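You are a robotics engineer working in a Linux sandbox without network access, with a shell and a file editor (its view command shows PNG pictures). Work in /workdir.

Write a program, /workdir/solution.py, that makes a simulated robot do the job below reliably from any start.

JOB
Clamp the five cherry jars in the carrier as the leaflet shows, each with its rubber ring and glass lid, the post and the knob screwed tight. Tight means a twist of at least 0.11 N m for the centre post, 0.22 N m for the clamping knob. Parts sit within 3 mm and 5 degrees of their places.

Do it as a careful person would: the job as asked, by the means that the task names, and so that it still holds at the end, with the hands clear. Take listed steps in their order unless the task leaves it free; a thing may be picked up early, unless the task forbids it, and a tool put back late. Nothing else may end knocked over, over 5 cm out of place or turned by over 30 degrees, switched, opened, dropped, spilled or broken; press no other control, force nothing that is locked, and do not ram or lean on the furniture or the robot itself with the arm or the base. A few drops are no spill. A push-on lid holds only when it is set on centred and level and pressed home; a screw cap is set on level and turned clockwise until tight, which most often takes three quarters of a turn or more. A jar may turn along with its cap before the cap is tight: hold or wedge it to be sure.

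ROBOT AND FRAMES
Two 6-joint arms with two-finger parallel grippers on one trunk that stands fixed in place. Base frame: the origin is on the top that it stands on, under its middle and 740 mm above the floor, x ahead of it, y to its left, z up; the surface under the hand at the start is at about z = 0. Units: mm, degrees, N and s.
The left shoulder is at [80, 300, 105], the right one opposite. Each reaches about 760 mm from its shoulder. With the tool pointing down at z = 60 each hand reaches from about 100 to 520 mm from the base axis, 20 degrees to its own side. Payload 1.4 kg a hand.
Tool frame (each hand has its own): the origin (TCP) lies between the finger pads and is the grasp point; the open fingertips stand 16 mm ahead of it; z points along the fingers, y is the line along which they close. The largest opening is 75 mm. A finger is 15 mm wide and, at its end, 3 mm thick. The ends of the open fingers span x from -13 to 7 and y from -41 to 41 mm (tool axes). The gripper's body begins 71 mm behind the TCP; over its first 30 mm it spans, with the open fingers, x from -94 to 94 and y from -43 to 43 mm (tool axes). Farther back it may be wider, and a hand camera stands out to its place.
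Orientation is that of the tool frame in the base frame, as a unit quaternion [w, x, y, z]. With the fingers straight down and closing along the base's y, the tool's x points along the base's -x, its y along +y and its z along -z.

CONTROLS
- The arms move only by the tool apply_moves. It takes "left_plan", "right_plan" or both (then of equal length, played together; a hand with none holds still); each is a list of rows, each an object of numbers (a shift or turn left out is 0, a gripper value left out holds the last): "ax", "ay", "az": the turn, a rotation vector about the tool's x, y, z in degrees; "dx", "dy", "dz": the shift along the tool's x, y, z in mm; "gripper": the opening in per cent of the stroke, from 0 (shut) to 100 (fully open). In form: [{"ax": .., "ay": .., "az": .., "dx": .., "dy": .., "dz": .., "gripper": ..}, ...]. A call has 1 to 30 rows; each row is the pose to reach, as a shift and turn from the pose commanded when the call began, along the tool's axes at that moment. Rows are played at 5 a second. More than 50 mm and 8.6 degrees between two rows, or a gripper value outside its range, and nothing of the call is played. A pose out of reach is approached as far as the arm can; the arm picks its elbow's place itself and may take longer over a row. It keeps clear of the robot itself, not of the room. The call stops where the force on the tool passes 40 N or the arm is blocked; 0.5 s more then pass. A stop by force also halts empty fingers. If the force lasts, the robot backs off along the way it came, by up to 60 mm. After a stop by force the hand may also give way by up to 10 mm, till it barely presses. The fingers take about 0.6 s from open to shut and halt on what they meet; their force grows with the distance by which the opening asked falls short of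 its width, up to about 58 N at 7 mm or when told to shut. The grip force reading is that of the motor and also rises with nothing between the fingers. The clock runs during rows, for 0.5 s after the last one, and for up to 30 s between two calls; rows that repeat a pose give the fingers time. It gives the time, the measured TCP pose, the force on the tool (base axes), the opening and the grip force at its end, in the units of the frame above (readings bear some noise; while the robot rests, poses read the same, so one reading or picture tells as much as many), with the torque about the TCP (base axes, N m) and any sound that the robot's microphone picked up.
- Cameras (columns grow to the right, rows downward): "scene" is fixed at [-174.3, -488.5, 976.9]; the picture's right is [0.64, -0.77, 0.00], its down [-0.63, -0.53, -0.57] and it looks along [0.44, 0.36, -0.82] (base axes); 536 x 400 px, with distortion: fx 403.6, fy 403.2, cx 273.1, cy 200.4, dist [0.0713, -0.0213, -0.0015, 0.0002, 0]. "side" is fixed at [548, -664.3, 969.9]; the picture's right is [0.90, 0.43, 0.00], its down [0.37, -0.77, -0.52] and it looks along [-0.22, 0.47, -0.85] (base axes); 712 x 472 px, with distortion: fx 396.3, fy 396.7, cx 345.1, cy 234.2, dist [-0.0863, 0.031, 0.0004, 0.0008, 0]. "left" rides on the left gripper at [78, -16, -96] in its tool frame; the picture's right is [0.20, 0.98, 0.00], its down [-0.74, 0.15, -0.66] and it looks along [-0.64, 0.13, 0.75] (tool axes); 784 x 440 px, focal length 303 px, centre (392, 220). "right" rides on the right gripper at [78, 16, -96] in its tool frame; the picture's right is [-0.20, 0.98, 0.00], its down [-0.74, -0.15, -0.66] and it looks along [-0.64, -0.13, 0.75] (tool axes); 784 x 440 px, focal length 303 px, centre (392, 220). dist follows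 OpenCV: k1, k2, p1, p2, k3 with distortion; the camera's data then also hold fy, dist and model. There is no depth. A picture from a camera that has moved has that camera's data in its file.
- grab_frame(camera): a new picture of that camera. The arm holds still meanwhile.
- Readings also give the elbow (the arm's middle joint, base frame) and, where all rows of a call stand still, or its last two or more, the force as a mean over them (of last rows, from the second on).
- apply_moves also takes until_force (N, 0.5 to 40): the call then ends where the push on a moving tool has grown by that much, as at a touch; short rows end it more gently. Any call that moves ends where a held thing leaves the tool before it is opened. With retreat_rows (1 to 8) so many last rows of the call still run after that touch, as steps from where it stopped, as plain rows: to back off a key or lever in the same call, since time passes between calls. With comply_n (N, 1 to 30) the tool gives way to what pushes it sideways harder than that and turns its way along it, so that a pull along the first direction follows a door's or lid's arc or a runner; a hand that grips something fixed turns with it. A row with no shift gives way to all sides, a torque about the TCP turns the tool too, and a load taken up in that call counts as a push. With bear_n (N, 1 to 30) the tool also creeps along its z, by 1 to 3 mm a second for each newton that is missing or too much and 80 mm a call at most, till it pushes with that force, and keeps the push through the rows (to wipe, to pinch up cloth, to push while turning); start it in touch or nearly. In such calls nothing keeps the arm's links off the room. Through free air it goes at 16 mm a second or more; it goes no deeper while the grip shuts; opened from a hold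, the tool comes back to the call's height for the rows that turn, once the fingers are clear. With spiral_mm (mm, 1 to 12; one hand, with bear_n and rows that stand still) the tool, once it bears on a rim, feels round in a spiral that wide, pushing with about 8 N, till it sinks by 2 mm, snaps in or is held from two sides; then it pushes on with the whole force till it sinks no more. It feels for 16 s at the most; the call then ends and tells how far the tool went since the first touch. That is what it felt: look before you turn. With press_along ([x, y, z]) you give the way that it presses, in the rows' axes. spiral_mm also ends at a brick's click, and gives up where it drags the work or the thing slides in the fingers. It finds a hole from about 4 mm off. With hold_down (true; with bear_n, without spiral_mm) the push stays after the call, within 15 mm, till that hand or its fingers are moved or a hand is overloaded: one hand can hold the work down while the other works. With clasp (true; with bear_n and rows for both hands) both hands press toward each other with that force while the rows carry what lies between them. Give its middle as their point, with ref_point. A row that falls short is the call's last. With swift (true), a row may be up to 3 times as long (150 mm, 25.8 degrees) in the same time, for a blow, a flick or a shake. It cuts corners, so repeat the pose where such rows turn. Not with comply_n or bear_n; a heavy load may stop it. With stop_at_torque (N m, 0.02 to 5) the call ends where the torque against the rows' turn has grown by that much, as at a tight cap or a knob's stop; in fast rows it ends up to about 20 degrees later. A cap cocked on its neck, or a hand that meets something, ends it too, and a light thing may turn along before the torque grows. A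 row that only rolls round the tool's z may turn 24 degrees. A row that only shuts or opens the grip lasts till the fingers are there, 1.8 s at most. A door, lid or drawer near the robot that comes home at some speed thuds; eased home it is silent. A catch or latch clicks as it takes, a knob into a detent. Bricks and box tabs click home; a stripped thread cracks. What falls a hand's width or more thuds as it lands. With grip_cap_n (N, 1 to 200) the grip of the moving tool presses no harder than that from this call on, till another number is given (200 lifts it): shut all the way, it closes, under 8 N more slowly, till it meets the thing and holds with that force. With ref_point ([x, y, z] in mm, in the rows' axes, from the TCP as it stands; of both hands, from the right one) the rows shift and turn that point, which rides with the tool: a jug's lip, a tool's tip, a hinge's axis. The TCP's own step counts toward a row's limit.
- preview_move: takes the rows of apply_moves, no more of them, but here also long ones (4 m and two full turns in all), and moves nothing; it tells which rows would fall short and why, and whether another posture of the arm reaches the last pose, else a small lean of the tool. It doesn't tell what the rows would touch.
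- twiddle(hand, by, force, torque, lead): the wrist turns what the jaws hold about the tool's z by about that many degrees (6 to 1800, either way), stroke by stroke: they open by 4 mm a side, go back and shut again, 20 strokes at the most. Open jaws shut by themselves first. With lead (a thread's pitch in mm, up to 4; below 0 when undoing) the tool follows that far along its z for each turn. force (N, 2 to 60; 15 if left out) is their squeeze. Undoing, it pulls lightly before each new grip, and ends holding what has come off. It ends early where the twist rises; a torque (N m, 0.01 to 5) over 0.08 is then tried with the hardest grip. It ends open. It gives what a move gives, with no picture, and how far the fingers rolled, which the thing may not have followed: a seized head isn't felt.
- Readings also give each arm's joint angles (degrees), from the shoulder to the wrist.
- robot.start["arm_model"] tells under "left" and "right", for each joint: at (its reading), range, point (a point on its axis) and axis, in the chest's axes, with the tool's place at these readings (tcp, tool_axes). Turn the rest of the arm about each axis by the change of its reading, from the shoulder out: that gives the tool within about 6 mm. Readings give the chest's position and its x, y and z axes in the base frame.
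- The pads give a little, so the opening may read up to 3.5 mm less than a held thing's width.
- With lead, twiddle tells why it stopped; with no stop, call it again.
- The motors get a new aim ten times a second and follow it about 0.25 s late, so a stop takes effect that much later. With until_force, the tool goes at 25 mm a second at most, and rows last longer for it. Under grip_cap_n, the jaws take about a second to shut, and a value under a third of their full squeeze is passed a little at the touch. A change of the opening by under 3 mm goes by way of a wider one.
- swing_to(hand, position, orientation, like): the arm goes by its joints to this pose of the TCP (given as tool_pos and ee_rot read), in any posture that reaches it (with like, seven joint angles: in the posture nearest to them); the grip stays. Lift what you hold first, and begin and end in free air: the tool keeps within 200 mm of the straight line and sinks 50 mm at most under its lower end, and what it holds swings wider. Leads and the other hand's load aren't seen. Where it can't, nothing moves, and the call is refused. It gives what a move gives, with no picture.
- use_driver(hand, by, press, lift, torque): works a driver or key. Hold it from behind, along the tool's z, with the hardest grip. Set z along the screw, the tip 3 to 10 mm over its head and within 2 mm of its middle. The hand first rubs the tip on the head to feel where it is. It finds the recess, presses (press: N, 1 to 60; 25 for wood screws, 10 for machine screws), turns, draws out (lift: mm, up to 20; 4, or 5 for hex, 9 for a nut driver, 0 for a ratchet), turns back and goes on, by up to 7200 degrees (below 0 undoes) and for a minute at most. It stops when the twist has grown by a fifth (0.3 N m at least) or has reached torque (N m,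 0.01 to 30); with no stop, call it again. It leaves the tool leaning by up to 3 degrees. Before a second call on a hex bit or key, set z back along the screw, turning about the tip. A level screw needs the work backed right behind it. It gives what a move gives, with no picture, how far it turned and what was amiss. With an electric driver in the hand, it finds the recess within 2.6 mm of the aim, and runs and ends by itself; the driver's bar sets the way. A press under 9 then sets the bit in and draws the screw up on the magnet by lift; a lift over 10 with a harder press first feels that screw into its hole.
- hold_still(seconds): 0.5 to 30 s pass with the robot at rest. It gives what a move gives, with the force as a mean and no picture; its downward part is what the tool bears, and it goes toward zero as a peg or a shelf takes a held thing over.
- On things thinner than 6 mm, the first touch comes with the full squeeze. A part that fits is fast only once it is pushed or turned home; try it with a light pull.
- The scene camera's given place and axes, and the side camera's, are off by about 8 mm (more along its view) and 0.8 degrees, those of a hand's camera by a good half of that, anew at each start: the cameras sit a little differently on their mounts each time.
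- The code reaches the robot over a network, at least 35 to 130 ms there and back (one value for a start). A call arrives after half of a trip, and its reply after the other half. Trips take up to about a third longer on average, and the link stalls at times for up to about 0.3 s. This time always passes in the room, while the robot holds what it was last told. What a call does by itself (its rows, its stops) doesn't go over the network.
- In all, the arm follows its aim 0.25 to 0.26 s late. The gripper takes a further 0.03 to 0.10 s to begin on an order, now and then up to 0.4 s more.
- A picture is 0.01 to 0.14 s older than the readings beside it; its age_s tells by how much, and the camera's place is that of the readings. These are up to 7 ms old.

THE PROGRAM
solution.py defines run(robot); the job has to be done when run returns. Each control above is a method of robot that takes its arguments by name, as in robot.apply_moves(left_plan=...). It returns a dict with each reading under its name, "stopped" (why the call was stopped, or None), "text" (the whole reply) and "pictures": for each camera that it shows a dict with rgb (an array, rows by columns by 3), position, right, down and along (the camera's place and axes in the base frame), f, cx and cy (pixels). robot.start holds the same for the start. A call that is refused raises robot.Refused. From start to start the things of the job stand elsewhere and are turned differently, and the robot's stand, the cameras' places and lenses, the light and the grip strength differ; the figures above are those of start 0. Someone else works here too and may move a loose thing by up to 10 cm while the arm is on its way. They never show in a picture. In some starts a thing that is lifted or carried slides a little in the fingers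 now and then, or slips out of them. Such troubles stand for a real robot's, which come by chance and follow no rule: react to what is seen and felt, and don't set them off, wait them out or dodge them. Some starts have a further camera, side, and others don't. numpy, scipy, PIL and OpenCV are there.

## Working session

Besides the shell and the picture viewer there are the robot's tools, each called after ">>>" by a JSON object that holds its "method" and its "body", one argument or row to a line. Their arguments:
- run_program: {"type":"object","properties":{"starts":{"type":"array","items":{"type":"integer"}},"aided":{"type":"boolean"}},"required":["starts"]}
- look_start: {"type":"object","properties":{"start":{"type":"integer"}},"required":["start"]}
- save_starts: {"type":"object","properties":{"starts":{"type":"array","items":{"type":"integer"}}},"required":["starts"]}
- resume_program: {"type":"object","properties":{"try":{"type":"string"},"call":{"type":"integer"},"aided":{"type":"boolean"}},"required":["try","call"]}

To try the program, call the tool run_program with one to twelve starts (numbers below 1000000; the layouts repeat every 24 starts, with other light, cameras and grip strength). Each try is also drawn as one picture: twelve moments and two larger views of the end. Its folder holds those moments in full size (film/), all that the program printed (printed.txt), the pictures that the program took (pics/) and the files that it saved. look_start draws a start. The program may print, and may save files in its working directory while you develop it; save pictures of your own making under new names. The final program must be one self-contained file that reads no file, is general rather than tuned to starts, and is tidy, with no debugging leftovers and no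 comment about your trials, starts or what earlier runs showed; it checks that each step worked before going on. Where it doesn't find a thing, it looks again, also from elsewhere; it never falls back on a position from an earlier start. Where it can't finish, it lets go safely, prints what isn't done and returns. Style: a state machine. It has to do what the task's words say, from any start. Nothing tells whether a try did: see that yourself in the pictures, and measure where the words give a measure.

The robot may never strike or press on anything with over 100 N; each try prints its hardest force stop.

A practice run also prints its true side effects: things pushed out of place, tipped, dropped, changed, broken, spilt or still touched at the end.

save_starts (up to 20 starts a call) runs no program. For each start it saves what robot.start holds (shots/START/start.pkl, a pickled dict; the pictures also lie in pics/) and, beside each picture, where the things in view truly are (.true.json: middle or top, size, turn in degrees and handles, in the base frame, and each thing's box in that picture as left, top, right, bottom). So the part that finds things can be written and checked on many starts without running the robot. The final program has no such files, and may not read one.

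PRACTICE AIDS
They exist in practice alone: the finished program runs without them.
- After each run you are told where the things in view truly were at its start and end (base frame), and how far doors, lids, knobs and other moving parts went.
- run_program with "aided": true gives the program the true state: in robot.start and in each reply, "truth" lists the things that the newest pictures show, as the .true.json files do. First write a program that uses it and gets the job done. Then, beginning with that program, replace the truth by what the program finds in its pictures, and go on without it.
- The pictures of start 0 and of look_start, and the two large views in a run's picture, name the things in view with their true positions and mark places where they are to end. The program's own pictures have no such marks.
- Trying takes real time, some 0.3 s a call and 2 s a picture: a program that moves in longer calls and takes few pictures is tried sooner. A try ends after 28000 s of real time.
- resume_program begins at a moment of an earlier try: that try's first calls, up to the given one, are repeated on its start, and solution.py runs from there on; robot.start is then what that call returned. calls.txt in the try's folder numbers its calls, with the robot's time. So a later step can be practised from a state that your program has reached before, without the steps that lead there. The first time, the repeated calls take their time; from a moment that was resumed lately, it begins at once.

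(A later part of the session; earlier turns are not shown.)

>>> {"method": "run_program", "body": {
  "starts": [198,199,200,201,202,203,204,205,206,207,208,209],
  "aided": true
}}

```text
start 198: the program ran to its end; ended at 1422 s after 795 calls; force stops 0; side effects: none; picture: runs/031_start198/film.png
truly, at the start (base frame, mm): jar carrier middle [256.0, 272.0, 11.0], turned 2.0 degrees; cherry jar middle [107.0, 650.0, 38.0], turned -138.0 degrees; rubber ring middle [475.0, 655.0, 18.0], turned -180.0 degrees; glass lid middle [120.0, -76.0, 7.0], turned -31.0 degrees; cherry jar middle [154.0, 433.0, 38.0], turned -113.0 degrees; rubber ring middle [475.0, 575.0, 18.0], turned -180.0 degrees; glass lid middle [330.0, -124.0, 7.0], turned -175.0 degrees; cherry jar middle [308.0, 442.0, 38.0], turned -53.0 degrees; rubber ring middle [475.0, 495.0, 18.0], turned -180.0 degrees; glass lid middle [191.0, -189.0, 7.0], turned 44.0 degrees; cherry jar middle [570.0, 583.0, 38.0], turned -117.0 degrees; rubber ring middle [475.0, 415.0, 18.0], turned -180.0 degrees; glass lid middle [158.0, 96.0, 7.0], turned 134.0 degrees; cherry jar middle [397.0, 565.0, 38.0], turned 85.0 degrees; rubber ring middle [475.0, 335.0, 18.0], turned -180.0 degrees; glass lid middle [332.0, -35.0, 7.0], turned -74.0 degrees
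truly, at the end (base frame, mm): jar carrier middle [256.0, 272.0, 11.0], turned 2.0 degrees; cherry jar middle [192.0, 290.0, 45.0], turned -33.0 degrees; rubber ring middle [322.0, 297.0, 75.0], turned 20.0 degrees; glass lid middle [219.0, 217.0, 83.0], turned -162.0 degrees; cherry jar middle [296.0, 220.0, 46.0], turned -151.0 degrees; rubber ring middle [299.0, 217.0, 75.0], turned -52.0 degrees; glass lid middle [297.0, 221.0, 83.0], turned -126.0 degrees; cherry jar middle [220.0, 217.0, 45.0], turned -55.0 degrees; rubber ring middle [253.0, 341.0, 75.0], turned 94.0 degrees; glass lid middle [317.0, 297.0, 83.0], turned 143.0 degrees; cherry jar middle [317.0, 296.0, 46.0], turned 61.0 degrees; rubber ring middle [218.0, 213.0, 75.0], turned -123.0 degrees; glass lid middle [191.0, 289.0, 83.0], turned -148.0 degrees; cherry jar middle [254.0, 337.0, 46.0], turned 19.0 degrees; rubber ring middle [187.0, 291.0, 75.0], turned 165.0 degrees; glass lid middle [254.0, 338.0, 83.0], turned -39.0 degrees

start 199: the program ran to its end; ended at 852 s after 362 calls; force stops 0; side effects: none; picture: runs/031_start199/film.png
truly, at the start (base frame, mm): jar carrier middle [306.0, 21.0, 11.0], turned -85.0 degrees; cherry jar middle [169.0, 213.0, 38.0], turned 100.0 degrees; rubber ring middle [475.0, 405.0, 18.0], turned -180.0 degrees; glass lid middle [125.0, -37.0, 7.0], turned -52.0 degrees; cherry jar middle [676.0, 318.0, 38.0], turned -21.0 degrees; rubber ring middle [475.0, 325.0, 18.0], turned -180.0 degrees; glass lid middle [319.0, -443.0, 7.0], turned 160.0 degrees; cherry jar middle [277.0, 510.0, 38.0], turned -162.0 degrees; rubber ring middle [475.0, 245.0, 18.0], turned -180.0 degrees; glass lid middle [247.0, -277.0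, 7.0], turned 15.0 degrees; cherry jar middle [587.0, 359.0, 38.0], turned 179.0 degrees; rubber ring middle [475.0, 165.0, 18.0], turned -180.0 degrees; glass lid middle [474.0, -131.0, 7.0], turned 108.0 degrees; cherry jar middle [288.0, 327.0, 38.0], turned -34.0 degrees; rubber ring middle [475.0, 85.0, 18.0], turned -180.0 degrees; glass lid middle [394.0, -334.0, 7.0], turned -83.0 degrees
truly, at the end (base frame, mm): jar carrier middle [306.0, 21.0, 11.0], turned -85.0 degrees; cherry jar middle [333.0, -41.0, 46.0], turned 19.0 degrees; rubber ring middle [475.0, 405.0, 18.0], turned -180.0 degrees; glass lid middle [125.0, -37.0, 7.0], turned -52.0 degrees; cherry jar middle [732.0, 363.0, 38.0], turned -21.0 degrees; rubber ring middle [475.0, 325.0, 18.0], turned -180.0 degrees; glass lid middle [319.0, -443.0, 7.0], turned 160.0 degrees; cherry jar middle [320.0, 84.0, 46.0], turned 124.0 degrees; rubber ring middle [475.0, 245.0, 18.0], turned -180.0 degrees; glass lid middle [247.0, -277.0, 7.0], turned 15.0 degrees; cherry jar middle [250.0, 54.0, 46.0], turned 162.0 degrees; rubber ring middle [475.0, 165.0, 18.0], turned -180.0 degrees; glass lid middle [474.0, -131.0, 7.0], turned 108.0 degrees; cherry jar middle [370.0, 27.0, 46.0], turned -22.0 degrees; glass lid middle [394.0, -334.0, 7.0], turned -83.0 degrees; clamping star middle [556.0, -286.0, 12.0], turned 164.0 degrees
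Trouble in the step 'grasp': the jar is not where it was
Trouble in the step 'grasp': the jar is not where it was
Trouble in the step 'search': there is no clear way
Trouble in the step 'search': there is no clear way
Not done: jar
Not done: ring
Not done: lid
Not done: star
Not done: washer
Not done: knob

start 200: the program ran to its end; ended at 1385 s after 786 calls; force stops 0; side effects: none; picture: runs/031_start200/film.png
truly, at the start (base frame, mm): jar carrier middle [325.0, 150.0, 11.0], turned -90.0 degrees; cherry jar middle [218.0, 325.0, 38.0], turned 9.0 degrees; rubber ring middle [502.0, 555.0, 18.0], turned 176.0 degrees; glass lid middle [333.0, -41.0, 7.0], turned 14.0 degrees; cherry jar middle [362.0, 688.0, 38.0], turned -85.0 degrees; rubber ring middle [496.0, 475.0, 18.0], turned 176.0 degrees; glass lid middle [117.0, -128.0, 7.0], turned -131.0 degrees; cherry jar middle [289.0, 476.0, 38.0], turned 15.0 degrees; rubber ring middle [490.0, 395.0, 18.0], turned 176.0 degrees; glass lid middle [170.0, -254.0, 7.0], turned 100.0 degrees; cherry jar middle [316.0, 369.0, 38.0], turned 154.0 degrees; rubber ring middle [484.0, 315.0, 18.0], turned 176.0 degrees; glass lid middle [149.0, 30.0, 7.0], turned 161.0 degrees; cherry jar middle [616.0, 467.0, 38.0], turned -72.0 degrees; rubber ring middle [478.0, 236.0, 18.0], turned 176.0 degrees; glass lid middle [350.0, -240.0, 7.0], turned 48.0 degrees
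truly, at the end (base frame, mm): jar carrier middle [325.0, 150.0, 11.0], turned -90.0 degrees; cherry jar middle [346.0, 212.0, 46.0], turned 37.0 degrees; rubber ring middle [348.0, 83.0, 75.0], turned -72.0 degrees; glass lid middle [391.0, 151.0, 83.0], turned 64.0 degrees; cherry jar middle [346.0, 88.0, 46.0], turned -149.0 degrees; rubber ring middle [396.0, 150.0, 75.0], turned 0.0 degrees; glass lid middle [346.0, 212.0, 83.0], turned -74.0 degrees; cherry jar middle [272.0, 188.0, 45.0], turned -35.0 degrees; rubber ring middle [348.0, 216.0, 75.0], turned 71.0 degrees; glass lid middle [271.0, 111.0, 83.0], turned 64.0 degrees; cherry jar middle [391.0, 151.0, 46.0], turned 123.0 degrees; rubber ring middle [267.0, 107.0, 75.0], turned -144.0 degrees; glass lid middle [272.0, 188.0, 83.0], turned 175.0 degrees; cherry jar middle [271.0, 111.0, 45.0], turned 94.0 degrees; rubber ring middle [269.0, 190.0, 75.0], turned 144.0 degrees; glass lid middle [346.0, 87.0, 83.0], turned 84.0 degrees
Trouble in the step 'seat': the post does not go on

start 201: the program ran to its end; ended at 1378 s after 762 calls; force stops 0; side effects: none; picture: runs/031_start201/film.png
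truly, at the start (base frame, mm): jar carrier middle [325.0, 50.0, 11.0], turned -90.0 degrees; cherry jar middle [126.0, 168.0, 38.0], turned -33.0 degrees; rubber ring middle [467.0, 485.0, 18.0], turned -175.0 degrees; glass lid middle [288.0, -297.0, 7.0], turned 110.0 degrees; cherry jar middle [145.0, 6.0, 38.0], turned -73.0 degrees; rubber ring middle [474.0, 406.0, 18.0], turned -175.0 degrees; glass lid middle [240.0, -129.0, 7.0], turned -31.0 degrees; cherry jar middle [299.0, 470.0, 38.0], turned 126.0 degrees; rubber ring middle [480.0, 326.0, 18.0], turned -175.0 degrees; glass lid middle [255.0, -416.0, 7.0], turned -123.0 degrees; cherry jar middle [239.0, 221.0, 38.0], turned 130.0 degrees; rubber ring middle [487.0, 246.0, 18.0], turned -175.0 degrees; glass lid middle [363.0, -190.0, 7.0], turned -112.0 degrees; cherry jar middle [385.0, 255.0, 38.0], turned -19.0 degrees; rubber ring middle [493.0, 166.0, 18.0], turned -175.0 degrees; glass lid middle [530.0, -406.0, 7.0], turned 82.0 degrees
truly, at the end (base frame, mm): jar carrier middle [325.0, 50.0, 11.0], turned -90.0 degrees; cherry jar middle [273.0, 12.0, 45.0], turned -141.0 degrees; rubber ring middle [269.0, 8.0, 75.0], turned -144.0 degrees; glass lid middle [346.0, 113.0, 83.0], turned 117.0 degrees; cherry jar middle [392.0, 49.0, 46.0], turned -51.0 degrees; rubber ring middle [267.0, 92.0, 75.0], turned 144.0 degrees; glass lid middle [346.0, -13.0, 83.0], turned -45.0 degrees; cherry jar middle [271.0, 89.0, 46.0], turned 40.0 degrees; rubber ring middle [348.0, 117.0, 75.0], turned 72.0 degrees; glass lid middle [391.0, 50.0, 83.0], turned 14.0 degrees; cherry jar middle [346.0, 113.0, 46.0], turned -172.0 degrees; rubber ring middle [349.0, -18.0, 75.0], turned -72.0 degrees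; glass lid middle [272.0, 88.0, 83.0], turned 147.0 degrees; cherry jar middle [347.0, -13.0, 45.0], turned -105.0 degrees; rubber ring middle [397.0, 48.0, 75.0], turned -1.0 degrees; glass lid middle [273.0, 11.0, 83.0], turned 168.0 degrees
Trouble in the step 'carry': the knob cannot be put down as it is held
Trouble in the step 'carry': the knob cannot be put down as it is held

start 202: the program ran to its end; ended at 1465 s after 777 calls; force stops 0; side effects: none; picture: runs/031_start202/film.png
truly, at the start (base frame, mm): jar carrier middle [325.0, -150.0, 11.0], turned -90.0 degrees; cherry jar middle [166.0, -85.0, 38.0], turned 92.0 degrees; rubber ring middle [520.0, 251.0, 18.0], turned 174.0 degrees; glass lid middle [153.0, -189.0, 7.0], turned 145.0 degrees; cherry jar middle [125.0, 167.0, 38.0], turned 42.0 degrees; rubber ring middle [511.0, 171.0, 18.0], turned 174.0 degrees; glass lid middle [149.0, -411.0, 7.0], turned -137.0 degrees; cherry jar middle [292.0, 347.0, 38.0], turned -152.0 degrees; rubber ring middle [503.0, 92.0, 18.0], turned 174.0 degrees; glass lid middle [363.0, -348.0, 7.0], turned 109.0 degrees; cherry jar middle [148.0, 15.0, 38.0], turned 169.0 degrees; rubber ring middle [494.0, 12.0, 18.0], turned 174.0 degrees; glass lid middle [262.0, -605.0, 7.0], turned 160.0 degrees; cherry jar middle [255.0, 206.0, 38.0], turned -61.0 degrees; rubber ring middle [486.0, -67.0, 18.0], turned 174.0 degrees; glass lid middle [348.0, -441.0, 7.0], turned -155.0 degrees
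truly, at the end (base frame, mm): jar carrier middle [325.0, -150.0, 11.0], turned -90.0 degrees; cherry jar middle [271.0, -188.0, 45.0], turned 48.0 degrees; rubber ring middle [267.0, -111.0, 75.0], turned 144.0 degrees; glass lid middle [345.0, -212.0, 83.0], turned 66.0 degrees; cherry jar middle [272.0, -113.0, 46.0], turned -102.0 degrees; rubber ring middle [396.0, -151.0, 75.0], turned 0.0 degrees; glass lid middle [392.0, -150.0, 83.0], turned -144.0 degrees; cherry jar middle [344.0, -213.0, 45.0], turned 88.0 degrees; rubber ring middle [347.0, -82.0, 75.0], turned 70.0 degrees; glass lid middle [344.0, -86.0, 83.0], turned -157.0 degrees; cherry jar middle [392.0, -150.0, 46.0], turned 148.0 degrees; rubber ring middle [346.0, -218.0, 75.0], turned -72.0 degrees; glass lid middle [272.0, -114.0, 83.0], turned -99.0 degrees; cherry jar middle [345.0, -86.0, 46.0], turned -83.0 degrees; rubber ring middle [267.0, -192.0, 75.0], turned -143.0 degrees; glass lid middle [272.0, -188.0, 83.0], turned -4.0 degrees
Trouble in the step 'carry': stopped in row 10 (left hand): the held thing left the tool; the commanded pose is now the measured one

start 203: the program ran to its end; ended at 1409 s after 766 calls; force stops 0; side effects: none; picture: runs/031_start203/film.png
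truly, at the start (base frame, mm): jar carrier middle [267.0, 32.0, 11.0], turned -88.0 degrees; cherry jar middle [160.0, -133.0, 38.0], turned -61.0 degrees; rubber ring middle [428.0, 394.0, 18.0], turned 179.0 degrees; cherry jar middle [87.0, 163.0, 38.0], turned -38.0 degrees; rubber ring middle [427.0, 314.0, 18.0], turned 179.0 degrees; glass lid middle [366.0, -230.0, 7.0], turned 16.0 degrees; cherry jar middle [305.0, 303.0, 38.0], turned -46.0 degrees; rubber ring middle [426.0, 234.0, 18.0], turned 179.0 degrees; glass lid middle [370.0, -494.0, 7.0], turned -178.0 degrees; cherry jar middle [337.0, 498.0, 38.0], turned -64.0 degrees; rubber ring middle [425.0, 154.0, 18.0], turned 179.0 degrees; glass lid middle [182.0, -466.0, 7.0], turned -130.0 degrees; cherry jar middle [211.0, 239.0, 38.0], turned -150.0 degrees; rubber ring middle [423.0, 74.0, 18.0], turned 179.0 degrees; glass lid middle [44.0, -159.0, 7.0], turned -147.0 degrees; clamping star middle [538.0, -221.0, 12.0], turned -120.0 degrees
truly, at the end (base frame, mm): jar carrier middle [267.0, 32.0, 11.0], turned -88.0 degrees; cherry jar middle [284.0, 95.0, 46.0], turned -1.0 degrees; rubber ring middle [209.0, 71.0, 75.0], turned 147.0 degrees; glass lid middle [285.0, 95.0, 83.0], turned -53.0 degrees; cherry jar middle [215.0, -9.0, 45.0], turned -130.0 degrees; rubber ring middle [293.0, -35.0, 75.0], turned -70.0 degrees; glass lid middle [332.0, 32.0, 83.0], turned 39.0 degrees; cherry jar middle [333.0, 33.0, 46.0], turned -44.0 degrees; rubber ring middle [286.0, 99.0, 75.0], turned 74.0 degrees; glass lid middle [212.0, 69.0, 83.0], turned 126.0 degrees; cherry jar middle [291.0, -30.0, 46.0], turned 176.0 degrees; rubber ring middle [339.0, 32.0, 75.0], turned 2.0 degrees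; glass lid middle [291.0, -30.0, 83.0], turned 45.0 degrees; cherry jar middle [213.0, 70.0, 45.0], turned 32.0 degrees; rubber ring middle [211.0, -12.0, 75.0], turned -144.0 degrees; glass lid middle [214.0, -9.0, 83.0], turned 178.0 degrees

start 204: the program ran to its end; ended at 1361 s after 734 calls; force stops 0; side effects: none; picture: runs/031_start204/film.png
truly, at the start (base frame, mm): jar carrier middle [207.0, -68.0, 11.0], turned -100.0 degrees; cherry jar middle [223.0, 125.0, 38.0], turned -12.0 degrees; rubber ring middle [474.0, 394.0, 18.0], turned -178.0 degrees; glass lid middle [353.0, -452.0, 7.0], turned 7.0 degrees; cherry jar middle [381.0, 205.0, 38.0], turned 37.0 degrees; rubber ring middle [478.0, 314.0, 18.0], turned -178.0 degrees; glass lid middle [253.0, -368.0, 7.0], turned 60.0 degrees; cherry jar middle [260.0, 368.0, 38.0], turned -125.0 degrees; rubber ring middle [481.0, 234.0, 18.0], turned -178.0 degrees; glass lid middle [175.0, -518.0, 7.0], turned -150.0 degrees; cherry jar middle [281.0, 240.0, 38.0], turned 56.0 degrees; rubber ring middle [484.0, 154.0, 18.0], turned -178.0 degrees; glass lid middle [492.0, -69.0, 7.0], turned 63.0 degrees; cherry jar middle [358.0, 399.0, 38.0], turned -174.0 degrees; rubber ring middle [487.0, 74.0, 18.0], turned -178.0 degrees; glass lid middle [337.0, -545.0, 7.0], turned 34.0 degrees
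truly, at the end (base frame, mm): jar carrier middle [207.0, -68.0, 11.0], turned -100.0 degrees; cherry jar middle [238.0, -9.0, 46.0], turned 151.0 degrees; rubber ring middle [218.0, -138.0, 75.0], turned -82.0 degrees; glass lid middle [273.0, -79.0, 83.0], turned -65.0 degrees; cherry jar middle [273.0, -80.0, 46.0], turned 34.0 degrees; rubber ring middle [144.0, -101.0, 75.0], turned -153.0 degrees; glass lid middle [239.0, -9.0, 83.0], turned 165.0 degrees; cherry jar middle [163.0, -20.0, 46.0], turned 36.0 degrees; rubber ring middle [160.0, -17.0, 75.0], turned 135.0 degrees; glass lid middle [217.0, -133.0, 83.0], turned -52.0 degrees; cherry jar middle [148.0, -98.0, 45.0], turned -25.0 degrees; rubber ring middle [241.0, -6.0, 75.0], turned 60.0 degrees; glass lid middle [162.0, -20.0, 83.0], turned 67.0 degrees; cherry jar middle [216.0, -133.0, 45.0], turned 111.0 degrees; rubber ring middle [278.0, -81.0, 75.0], turned -7.0 degrees; glass lid middle [148.0, -99.0, 83.0], turned 155.0 degrees
Trouble in the step 'grasp': stopped in row 5 (right hand): the held thing left the tool; the commanded pose is now the measured one

start 205: the program ran to its end; ended at 1557 s after 878 calls; force stops 0; side effects: none; picture: runs/031_start205/film.png
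truly, at the start (base frame, mm): jar carrier middle [258.0, -276.0, 11.0], turned -96.0 degrees; cherry jar middle [278.0, 11.0, 38.0], turned 148.0 degrees; rubber ring middle [413.0, 145.0, 18.0], turned -179.0 degrees; glass lid middle [194.0, -471.0, 7.0], turned -114.0 degrees; cherry jar middle [112.0, -102.0, 38.0], turned 98.0 degrees; rubber ring middle [415.0, 65.0, 18.0], turned -179.0 degrees; glass lid middle [304.0, -558.0, 7.0], turned -85.0 degrees; cherry jar middle [174.0, 12.0, 38.0], turned 105.0 degrees; rubber ring middle [417.0, -15.0, 18.0], turned -179.0 degrees; glass lid middle [142.0, -726.0, 7.0], turned 69.0 degrees; cherry jar middle [267.0, 191.0, 38.0], turned -89.0 degrees; rubber ring middle [419.0, -95.0, 18.0], turned -179.0 degrees; glass lid middle [2.0, -478.0, 7.0], turned 90.0 degrees; cherry jar middle [532.0, 13.0, 38.0], turned 141.0 degrees; rubber ring middle [421.0, -175.0, 18.0], turned -179.0 degrees; glass lid middle [244.0, -656.0, 7.0], turned 179.0 degrees
truly, at the end (base frame, mm): jar carrier middle [255.0, -276.0, 11.0], turned -97.0 degrees; cherry jar middle [320.0, -283.0, 46.0], turned -142.0 degrees; rubber ring middle [324.0, -283.0, 75.0], turned -6.0 degrees; glass lid middle [206.0, -233.0, 83.0], turned 8.0 degrees; cherry jar middle [196.0, -306.0, 45.0], turned 97.0 degrees; rubber ring middle [287.0, -212.0, 75.0], turned 63.0 degrees; glass lid middle [197.0, -306.0, 83.0], turned -64.0 degrees; cherry jar middle [206.0, -232.0, 46.0], turned 19.0 degrees; rubber ring middle [269.0, -346.0, 75.0], turned -79.0 degrees; glass lid middle [283.0, -217.0, 83.0], turned -47.0 degrees; cherry jar middle [268.0, -340.0, 45.0], turned -176.0 degrees; rubber ring middle [202.0, -228.0, 75.0], turned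 137.0 degrees; glass lid middle [268.0, -341.0, 83.0], turned 162.0 degrees; cherry jar middle [284.0, -216.0, 46.0], turned 3.0 degrees; rubber ring middle [193.0, -308.0, 75.0], turned -151.0 degrees; glass lid middle [320.0, -284.0, 83.0], turned 174.0 degrees
Trouble in the step 'seat': the post does not go on

start 206: the program ran to its end; ended at 1664 s after 942 calls; force stops 0; side effects: none; picture: runs/031_start206/film.png
truly, at the start (base frame, mm): jar carrier middle [277.0, -303.0, 11.0], turned 178.0 degrees; cherry jar middle [199.0, -44.0, 38.0], turned 74.0 degrees; rubber ring middle [466.0, 102.0, 18.0], turned -175.0 degrees; glass lid middle [29.0, -661.0, 7.0], turned 43.0 degrees; cherry jar middle [368.0, 36.0, 38.0], turned -130.0 degrees; rubber ring middle [473.0, 22.0, 18.0], turned -175.0 degrees; glass lid middle [318.0, -738.0, 7.0], turned -165.0 degrees; cherry jar middle [618.0, -33.0, 38.0], turned -90.0 degrees; rubber ring middle [480.0, -57.0, 18.0], turned -175.0 degrees; glass lid middle [288.0, -620.0, 7.0], turned 88.0 degrees; cherry jar middle [294.0, -81.0, 38.0], turned -96.0 degrees; rubber ring middle [487.0, -137.0, 18.0], turned -175.0 degrees; glass lid middle [419.0, -475.0, 7.0], turned -156.0 degrees; cherry jar middle [225.0, 73.0, 38.0], turned -41.0 degrees; rubber ring middle [494.0, -217.0, 18.0], turned -175.0 degrees; glass lid middle [92.0, -478.0, 7.0], turned 109.0 degrees
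truly, at the end (base frame, mm): jar carrier middle [276.0, -304.0, 11.0], turned 178.0 degrees; cherry jar middle [214.0, -320.0, 45.0], turned 152.0 degrees; rubber ring middle [343.0, -329.0, 75.0], turned -21.0 degrees; glass lid middle [213.0, -321.0, 83.0], turned 152.0 degrees; cherry jar middle [240.0, -250.0, 46.0], turned -164.0 degrees; rubber ring middle [320.0, -248.0, 75.0], turned 53.0 degrees; glass lid middle [317.0, -252.0, 83.0], turned -56.0 degrees; cherry jar middle [317.0, -252.0, 46.0], turned 99.0 degrees; rubber ring middle [274.0, -373.0, 75.0], turned -92.0 degrees; glass lid middle [339.0, -329.0, 83.0], turned 103.0 degrees; cherry jar middle [338.0, -328.0, 46.0], turned 44.0 degrees; rubber ring middle [237.0, -245.0, 75.0], turned 125.0 degrees; glass lid middle [240.0, -250.0, 83.0], turned 90.0 degrees; cherry jar middle [273.0, -369.0, 45.0], turned 43.0 degrees; rubber ring middle [208.0, -322.0, 75.0], turned -166.0 degrees; glass lid middle [273.0, -368.0, 83.0], turned 122.0 degrees
Trouble in the step 'grasp': a pose is out of reach
Trouble in the step 'carry': stopped in row 9 (right hand): the held thing left the tool; the commanded pose is now the measured one
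Trouble in the step 'grasp': the fingers missed the ring
Trouble in the step 'grasp': the fingers missed the ring
Trouble in the step 'grasp': the fingers missed the ring
Trouble in the step 'grasp': the fingers missed the ring
Trouble in the step 'grasp': the fingers missed the ring

start 207: the program ran to its end; ended at 1550 s after 823 calls; force stops 0; side effects: none; picture: runs/031_start207/film.png
truly, at the start (base frame, mm): jar carrier middle [325.0, -50.0, 11.0], turned -90.0 degrees; cherry jar middle [114.0, 160.0, 38.0], turned 62.0 degrees; rubber ring middle [518.0, 287.0, 18.0], turned 177.0 degrees; glass lid middle [163.0, -258.0, 7.0], turned 86.0 degrees; cherry jar middle [242.0, 384.0, 38.0], turned -60.0 degrees; rubber ring middle [515.0, 207.0, 18.0], turned 177.0 degrees; glass lid middle [188.0, -374.0, 7.0], turned -83.0 degrees; cherry jar middle [289.0, 183.0, 38.0], turned -24.0 degrees; rubber ring middle [511.0, 127.0, 18.0], turned 177.0 degrees; glass lid middle [319.0, -387.0, 7.0], turned 14.0 degrees; cherry jar middle [361.0, 346.0, 38.0], turned -85.0 degrees; rubber ring middle [507.0, 48.0, 18.0], turned 177.0 degrees; glass lid middle [499.0, -173.0, 7.0], turned 160.0 degrees; cherry jar middle [151.0, -27.0, 38.0], turned -86.0 degrees; rubber ring middle [504.0, -32.0, 18.0], turned 177.0 degrees; glass lid middle [168.0, -117.0, 7.0], turned -90.0 degrees
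truly, at the end (base frame, mm): jar carrier middle [325.0, -50.0, 11.0], turned -90.0 degrees; cherry jar middle [346.0, -113.0, 46.0], turned 158.0 degrees; rubber ring middle [268.0, -10.0, 75.0], turned 146.0 degrees; glass lid middle [345.0, -112.0, 83.0], turned 28.0 degrees; cherry jar middle [392.0, -51.0, 46.0], turned -147.0 degrees; rubber ring middle [269.0, -92.0, 75.0], turned -145.0 degrees; glass lid middle [273.0, -13.0, 83.0], turned 133.0 degrees; cherry jar middle [346.0, 11.0, 46.0], turned -24.0 degrees; rubber ring middle [347.0, 15.0, 75.0], turned 72.0 degrees; glass lid middle [273.0, -88.0, 83.0], turned 20.0 degrees; cherry jar middle [272.0, -12.0, 45.0], turned -158.0 degrees; rubber ring middle [397.0, -51.0, 75.0], turned -3.0 degrees; glass lid middle [392.0, -51.0, 83.0], turned 152.0 degrees; cherry jar middle [273.0, -89.0, 45.0], turned 7.0 degrees; rubber ring middle [348.0, -117.0, 75.0], turned -72.0 degrees; glass lid middle [345.0, 12.0, 83.0], turned -177.0 degrees
Trouble in the step 'grasp': the hand does not get to the ring
Trouble in the step 'carry': stopped in row 10 (left hand): the held thing left the tool; the commanded pose is now the measured one

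start 208: the program ran to its end; ended at 1405 s after 732 calls; force stops 0; side effects: none; picture: runs/031_start208/film.png
truly, at the start (base frame, mm): jar carrier middle [325.0, 50.0, 11.0], turned -90.0 degrees; cherry jar middle [295.0, 272.0, 38.0], turned 144.0 degrees; rubber ring middle [495.0, 407.0, 18.0], turned -180.0 degrees; glass lid middle [146.0, -86.0, 7.0], turned 108.0 degrees; cherry jar middle [364.0, 524.0, 38.0], turned -117.0 degrees; rubber ring middle [495.0, 327.0, 18.0], turned -180.0 degrees; glass lid middle [143.0, 94.0, 7.0], turned 68.0 degrees; cherry jar middle [354.0, 379.0, 38.0], turned -175.0 degrees; rubber ring middle [495.0, 247.0, 18.0], turned -180.0 degrees; glass lid middle [227.0, -307.0, 7.0], turned 16.0 degrees; cherry jar middle [261.0, 434.0, 38.0], turned -106.0 degrees; rubber ring middle [495.0, 167.0, 18.0], turned -180.0 degrees; glass lid middle [149.0, -195.0, 7.0], turned -26.0 degrees; cherry jar middle [178.0, 350.0, 38.0], turned 91.0 degrees; rubber ring middle [496.0, 87.0, 18.0], turned -180.0 degrees; glass lid middle [275.0, -408.0, 7.0], turned 5.0 degrees
truly, at the end (base frame, mm): jar carrier middle [325.0, 50.0, 11.0], turned -90.0 degrees; cherry jar middle [273.0, 89.0, 46.0], turned 57.0 degrees; rubber ring middle [270.0, 91.0, 75.0], turned 144.0 degrees; glass lid middle [272.0, 88.0, 83.0], turned -180.0 degrees; cherry jar middle [390.0, 50.0, 46.0], turned -8.0 degrees; rubber ring middle [348.0, 117.0, 75.0], turned 71.0 degrees; glass lid middle [390.0, 51.0, 83.0], turned -140.0 degrees; cherry jar middle [346.0, -13.0, 45.0], turned 119.0 degrees; rubber ring middle [269.0, 9.0, 75.0], turned -143.0 degrees; glass lid middle [271.0, 12.0, 83.0], turned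 95.0 degrees; cherry jar middle [272.0, 13.0, 45.0], turned 68.0 degrees; rubber ring middle [348.0, -18.0, 75.0], turned -72.0 degrees; glass lid middle [347.0, 113.0, 83.0], turned 162.0 degrees; cherry jar middle [347.0, 114.0, 46.0], turned 99.0 degrees; rubber ring middle [395.0, 49.0, 75.0], turned 0.0 degrees; glass lid middle [345.0, -13.0, 83.0], turned 129.0 degrees

start 209: the program ran to its end; ended at 1569 s after 825 calls; force stops 0; side effects: none; picture: runs/031_start209/film.png
truly, at the start (base frame, mm): jar carrier middle [325.0, 50.0, 11.0], turned -90.0 degrees; cherry jar middle [187.0, 238.0, 38.0], turned 96.0 degrees; rubber ring middle [480.0, 460.0, 18.0], turned -179.0 degrees; glass lid middle [269.0, -161.0, 7.0], turned -89.0 degrees; cherry jar middle [258.0, 512.0, 38.0], turned -149.0 degrees; rubber ring middle [481.0, 380.0, 18.0], turned -179.0 degrees; glass lid middle [129.0, 88.0, 7.0], turned 175.0 degrees; cherry jar middle [607.0, 477.0, 38.0], turned -156.0 degrees; rubber ring middle [482.0, 300.0, 18.0], turned -179.0 degrees; glass lid middle [69.0, -134.0, 7.0], turned 83.0 degrees; cherry jar middle [338.0, 266.0, 38.0], turned -6.0 degrees; rubber ring middle [483.0, 220.0, 18.0], turned -179.0 degrees; glass lid middle [497.0, 21.0, 7.0], turned -143.0 degrees; cherry jar middle [274.0, 373.0, 38.0], turned 54.0 degrees; rubber ring middle [484.0, 140.0, 18.0], turned -179.0 degrees; glass lid middle [358.0, -382.0, 7.0], turned 36.0 degrees
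truly, at the end (base frame, mm): jar carrier middle [325.0, 50.0, 11.0], turned -90.0 degrees; cherry jar middle [345.0, -13.0, 45.0], turned 2.0 degrees; rubber ring middle [347.0, -19.0, 75.0], turned -72.0 degrees; glass lid middle [271.0, 91.0, 83.0], turned 146.0 degrees; cherry jar middle [272.0, 90.0, 46.0], turned -97.0 degrees; rubber ring middle [268.0, 92.0, 75.0], turned 143.0 degrees; glass lid middle [392.0, 49.0, 83.0], turned -99.0 degrees; cherry jar middle [272.0, 12.0, 45.0], turned -86.0 degrees; rubber ring middle [347.0, 115.0, 75.0], turned 71.0 degrees; glass lid middle [345.0, 112.0, 83.0], turned 162.0 degrees; cherry jar middle [391.0, 49.0, 46.0], turned 159.0 degrees; rubber ring middle [269.0, 9.0, 75.0], turned -145.0 degrees; glass lid middle [273.0, 12.0, 83.0], turned -86.0 degrees; cherry jar middle [345.0, 112.0, 46.0], turned 76.0 degrees; rubber ring middle [396.0, 48.0, 75.0], turned -1.0 degrees; glass lid middle [345.0, -13.0, 83.0], turned 137.0 degrees
Trouble in the step 'carry': stopped in row 11 (left hand): the held thing left the tool; the commanded pose is now the measured one
Trouble in the step 'carry': there is no clear way
Trouble in the step 'carry': there is no clear way
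```

```bash
cd /workdir; for r in runs/031_*; do echo == $r; grep -E "TROUBLE|LOCATE" $r/trace.txt | cut -c1-170 | head -30; grep -c . $r/trace.txt; tail -3 $r/trace.txt | cut -c1-200; done
```

```text
== runs/031_start198
932
794 CHOOSE   t=1419 cpu=239
794 FINISH carrier  t=1419 cpu=239
  795 10r rel[-0.0 -0.0 -122.4] tilt 0.0 yaw 0 F[-1 -2 -2] Tz 0.05 gap 45.1/0  
== runs/031_start199
TROUBLE the jar is not where it was
LOCATE jar 3 False [681 320 -0] tilt 0 fallen
LOCATE jar 4 False [681 320 -0] tilt 0 fallen
LOCATE jar 5 True [728 364 0] tilt 0 flat
LOCATE jar 5 True [776 371 32] tilt 70 fallen
LOCATE jar 5 False [776 371 32] tilt 70 fallen
LOCATE jar 5 True [788 379 28] tilt 73 fallen
TROUBLE the jar is not where it was
LOCATE jar 3 False [788 378 27] tilt 73 fallen
LOCATE jar 4 False [788 378 27] tilt 73 fallen
LOCATE jar 5 True [792 366 19] tilt 74 fallen
TROUBLE there is no clear way
LOCATE jar 3 False [793 365 18] tilt 73 fallen
LOCATE jar 4 True [743 365 0] tilt 0 flat
LOCATE jar 5 True [733 364 0] tilt 0 flat
TROUBLE there is no clear way
472
361 CHOOSE   t=847 cpu=212
361 FINISH jar  t=847 cpu=212
  362 23r rel[-612.9 24.1 -9.5] tilt 0.1 yaw 139 F[-0 0 -0] Tz -0.03 gap 75.0/0  
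== runs/031_start200
TROUBLE the post does not go on
918
785 CHOOSE   t=1382 cpu=253
785 FINISH carrier  t=1382 cpu=253
  786 13r rel[0.0 0.0 -122.4] tilt 0.0 yaw -0 F[-1 0 -2] Tz -0.04 gap 45.2/0  
== runs/031_start201
TROUBLE the knob cannot be put down as it is held
TROUBLE the knob cannot be put down as it is held
892
761 CHOOSE   t=1374 cpu=235
761 FINISH carrier  t=1374 cpu=235
  762 16r rel[-0.0 -0.0 -122.4] tilt 0.0 yaw -0 F[1 0 1] Tz 0.03 gap 45.3/0  
== runs/031_start202
TROUBLE stopped in row 10 (left hand): the held thing left the tool; the commanded pose is now the measured one
LOCATE ring 3 True [427 84 0] tilt 0 flat
LOCATE ring 5 True [427 84 0] tilt 0 flat
921
776 CHOOSE   t=1459 cpu=270
776 FINISH carrier  t=1459 cpu=270
  777 25r rel[0.0 0.0 -122.4] tilt 0.0 yaw -0 F[-0 0 -2] Tz 0.02 gap 45.2/0  
== runs/031_start203
885
765 CHOOSE   t=1404 cpu=241
765 FINISH carrier  t=1404 cpu=241
  766 17r rel[0.0 -0.0 -122.4] tilt 0.0 yaw -0 F[0 -0 -1] Tz 0.03 gap 45.2/0  
== runs/031_start204
TROUBLE stopped in row 5 (right hand): the held thing left the tool; the commanded pose is now the measured one
LOCATE lid 3 True [357 -452 0] tilt 0 flat
865
732 FINISH carrier  t=1353 cpu=230
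  733 30r rel[-0.0 0.0 -122.4] tilt 0.0 yaw 0 F[2 0 -1] Tz 0.00 gap 45.2/0  
  734 3r rel[-0.0 0.0 -122.4] tilt 0.0 yaw 0 F[1 1 -1] Tz 0.01 gap 45.2/0  
== runs/031_start205
TROUBLE the post does not go on
1034
877 CHOOSE   t=1552 cpu=272
877 FINISH carrier  t=1552 cpu=272
  878 22r rel[-0.0 0.0 -122.4] tilt 0.0 yaw 0 F[0 -1 -2] Tz 0.03 gap 45.1/0  
== runs/031_start206
TROUBLE a pose is out of reach
TROUBLE stopped in row 9 (right hand): the held thing left the tool; the commanded pose is now the measured one
LOCATE jar 3 True [385 -54 68] tilt 179 fallen
LOCATE jar 5 True [387 -53 0] tilt 0 flat
TROUBLE the fingers missed the ring
TROUBLE the fingers missed the ring
TROUBLE the fingers missed the ring
TROUBLE the fingers missed the ring
TROUBLE the fingers missed the ring
TROUBLE stopped in row 7 (right hand): the held thing left the tool; the commanded pose is now the measured one
LOCATE washer 3 True [239 -594 0] tilt 0 flat
LOCATE washer 5 True [239 -594 0] tilt 0 flat
1135
941 CHOOSE   t=1660 cpu=293
941 FINISH carrier  t=1660 cpu=293
  942 18r rel[-0.0 0.0 -122.4] tilt 0.0 yaw 0 F[-0 1 -2] Tz 0.05 gap 45.1/0  
== runs/031_start207
TROUBLE the hand does not get to the ring
TROUBLE stopped in row 10 (left hand): the held thing left the tool; the commanded pose is now the measured one
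LOCATE ring 3 True [394 70 0] tilt 0 flat
LOCATE ring 5 True [395 70 0] tilt 0 flat
981
822 CHOOSE   t=1544 cpu=278
822 FINISH carrier  t=1544 cpu=278
  823 27r rel[0.0 0.0 -122.4] tilt 0.0 yaw -0 F[-0 0 -2] Tz 0.02 gap 45.4/0  
== runs/031_start208
855
731 CHOOSE   t=1401 cpu=237
731 FINISH carrier  t=1401 cpu=237
  732 17r rel[0.0 -0.0 -122.4] tilt 0.0 yaw -0 F[1 1 1] Tz 0.01 gap 45.4/0  
== runs/031_start209
TROUBLE stopped in row 11 (left hand): the held thing left the tool; the commanded pose is now the measured one
LOCATE jar 3 True [553 440 0] tilt 0 flat
LOCATE jar 5 True [553 439 0] tilt 0 flat
TROUBLE there is no clear way
TROUBLE there is no clear way
973
824 CHOOSE   t=1565 cpu=289
824 FINISH carrier  t=1565 cpu=289
  825 16r rel[0.0 -0.0 -122.4] tilt 0.0 yaw 0 F[1 0 2] Tz 0.02 gap 45.4/0  
```

```bash
cd /workdir && grep -n -E "^[0-9]" runs/031_start199/trace.txt | sed -n 1,140p | cut -c1-150
```

```text
1:0 SURVEY   t=0 cpu=0
2:44 CHOOSE   t=79 cpu=18
3:44 APPROACH post right at [450 -430 7] pitch 8 -> [309 25 7] t=79 cpu=19
8:48 GRASP post  t=103 cpu=20
16:55 CARRY post  t=111 cpu=22
23:61 SEAT post  t=123 cpu=25
28:65 RELEASE post  t=128 cpu=26
31:67 CHECK post  t=133 cpu=26
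34:68 CHOOSE   t=133 cpu=27
35:68 STRADDLE post  t=133 cpu=27
41:73 TIGHTEN post left pitch 0 29..-166 t=149 cpu=29
102:133 CHOOSE   t=321 cpu=40
103:133 APPROACH jar left at [290 329 0] pitch 0 -> [374 28 8] t=321 cpu=42
108:137 GRASP jar  t=332 cpu=44
117:145 CARRY jar  t=343 cpu=46
124:151 SEAT jar  t=353 cpu=49
133:159 RELEASE jar  t=365 cpu=51
136:161 CHECK jar  t=370 cpu=51
139:162 CHOOSE   t=370 cpu=52
140:162 APPROACH jar left at [280 514 0] pitch 0 -> [323 86 8] t=370 cpu=54
145:166 GRASP jar  t=379 cpu=55
153:173 CARRY jar  t=389 cpu=57
160:179 SEAT jar  t=400 cpu=60
168:186 RELEASE jar  t=410 cpu=62
171:188 CHECK jar  t=415 cpu=62
174:189 CHOOSE   t=415 cpu=62
175:189 APPROACH jar left at [170 215 0] pitch 8 -> [335 -39 8] t=415 cpu=64
180:193 GRASP jar  t=424 cpu=66
188:200 CARRY jar  t=434 cpu=68
195:206 SEAT jar  t=448 cpu=73
203:213 RELEASE jar  t=459 cpu=74
206:215 CHECK jar  t=462 cpu=74
209:216 CHOOSE   t=462 cpu=75
210:216 APPROACH jar left at [591 361 0] pitch 31 -> [252 56 8] t=462 cpu=76
215:220 GRASP jar  t=473 cpu=78
225:229 CARRY jar  t=484 cpu=80
232:235 SEAT jar  t=498 cpu=84
240:242 RELEASE jar  t=508 cpu=85
243:244 CHECK jar  t=512 cpu=85
246:245 CHOOSE   t=512 cpu=86
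247:245 SEARCH jar  t=512 cpu=87
250:247 CHOOSE   t=520 cpu=88
251:247 APPROACH jar left at [681 320 -0] pitch 52 -> SPOT[310 460 0] FALLEN tilt 0 t=520 cpu=90
256:251 GRASP jar  t=527 cpu=91
260:253 RECOVER jar  t=530 cpu=91
264:256 CHOOSE   t=534 cpu=92
265:256 SEARCH jar  t=534 cpu=92
268:258 CHOOSE   t=537 cpu=92
269:258 SEARCH jar  t=537 cpu=92
273:260 CHOOSE   t=541 cpu=95
274:260 SEARCH jar  t=541 cpu=95
278:262 CHOOSE   t=547 cpu=100
279:262 SEARCH jar  t=547 cpu=100
283:264 CHOOSE   t=554 cpu=106
284:264 SEARCH jar  t=554 cpu=106
287:266 CHOOSE   t=562 cpu=106
288:266 SEARCH jar  t=562 cpu=106
292:268 CHOOSE   t=564 cpu=112
293:268 SEARCH jar  t=564 cpu=112
296:270 CHOOSE   t=572 cpu=112
297:270 SEARCH jar  t=572 cpu=112
301:272 CHOOSE   t=574 cpu=117
302:272 SEARCH jar  t=574 cpu=117
307:275 CHOOSE   t=581 cpu=123
308:275 APPROACH jar left at [788 379 27] pitch 20 -> [259 -21 8] FALLEN tilt 73 t=581 cpu=125
312:278 GRASP jar  t=593 cpu=126
316:280 RECOVER jar  t=595 cpu=126
320:283 CHOOSE   t=600 cpu=126
321:283 SEARCH jar  t=600 cpu=126
324:285 CHOOSE   t=604 cpu=127
325:285 SEARCH jar  t=604 cpu=127
329:287 CHOOSE   t=606 cpu=130
330:287 SEARCH jar  t=606 cpu=130
334:289 CHOOSE   t=612 cpu=135
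335:289 SEARCH jar  t=612 cpu=135
340:292 CHOOSE   t=619 cpu=142
341:292 APPROACH jar left at [793 366 18] pitch 10 -> [259 -21 8] FALLEN tilt 73 t=619 cpu=143
344:294 CHOOSE   t=629 cpu=144
345:294 SEARCH jar  t=629 cpu=144
348:296 CHOOSE   t=633 cpu=144
349:296 SEARCH jar  t=633 cpu=144
351:296 RECOVER jar  t=633 cpu=144
355:299 CHOOSE   t=636 cpu=144
356:299 SEARCH jar  t=636 cpu=144
360:302 CHOOSE   t=645 cpu=145
361:302 SEARCH jar  t=645 cpu=145
366:305 CHOOSE   t=655 cpu=148
367:305 SEARCH jar  t=655 cpu=148
372:308 CHOOSE   t=667 cpu=151
373:308 SEARCH jar  t=667 cpu=151
377:311 CHOOSE   t=679 cpu=152
378:311 SEARCH jar  t=679 cpu=152
383:314 CHOOSE   t=680 cpu=156
384:314 SEARCH jar  t=680 cpu=158
387:316 CHOOSE   t=689 cpu=158
388:316 SEARCH jar  t=689 cpu=161
391:318 CHOOSE   t=694 cpu=161
392:318 SEARCH jar  t=694 cpu=164
395:320 CHOOSE   t=699 cpu=164
396:320 SEARCH jar  t=699 cpu=167
399:322 CHOOSE   t=705 cpu=168
400:322 SEARCH jar  t=705 cpu=170
403:324 CHOOSE   t=710 cpu=170
404:324 SEARCH jar  t=710 cpu=173
407:326 CHOOSE   t=716 cpu=174
408:326 SEARCH jar  t=716 cpu=177
410:326 RECOVER jar  t=716 cpu=177
414:329 CHOOSE   t=723 cpu=177
415:329 SEARCH jar  t=723 cpu=180
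419:332 CHOOSE   t=735 cpu=180
420:332 SEARCH jar  t=735 cpu=183
424:335 CHOOSE   t=747 cpu=184
425:335 SEARCH jar  t=747 cpu=186
429:338 CHOOSE   t=759 cpu=187
430:338 SEARCH jar  t=759 cpu=189
434:341 CHOOSE   t=773 cpu=190
435:341 SEARCH jar  t=773 cpu=193
438:343 CHOOSE   t=781 cpu=193
439:343 SEARCH jar  t=781 cpu=196
443:346 CHOOSE   t=794 cpu=197
444:346 SEARCH jar  t=794 cpu=199
448:349 CHOOSE   t=803 cpu=200
449:349 SEARCH jar  t=803 cpu=202
452:351 CHOOSE   t=808 cpu=202
453:351 SEARCH jar  t=808 cpu=205
456:353 CHOOSE   t=816 cpu=205
457:353 SEARCH jar  t=816 cpu=207
461:356 CHOOSE   t=827 cpu=207
462:356 SEARCH jar  t=827 cpu=210
465:358 CHOOSE   t=834 cpu=210
466:358 SEARCH jar  t=834 cpu=212
470:361 CHOOSE   t=847 cpu=212
471:361 FINISH jar  t=847 cpu=212
```

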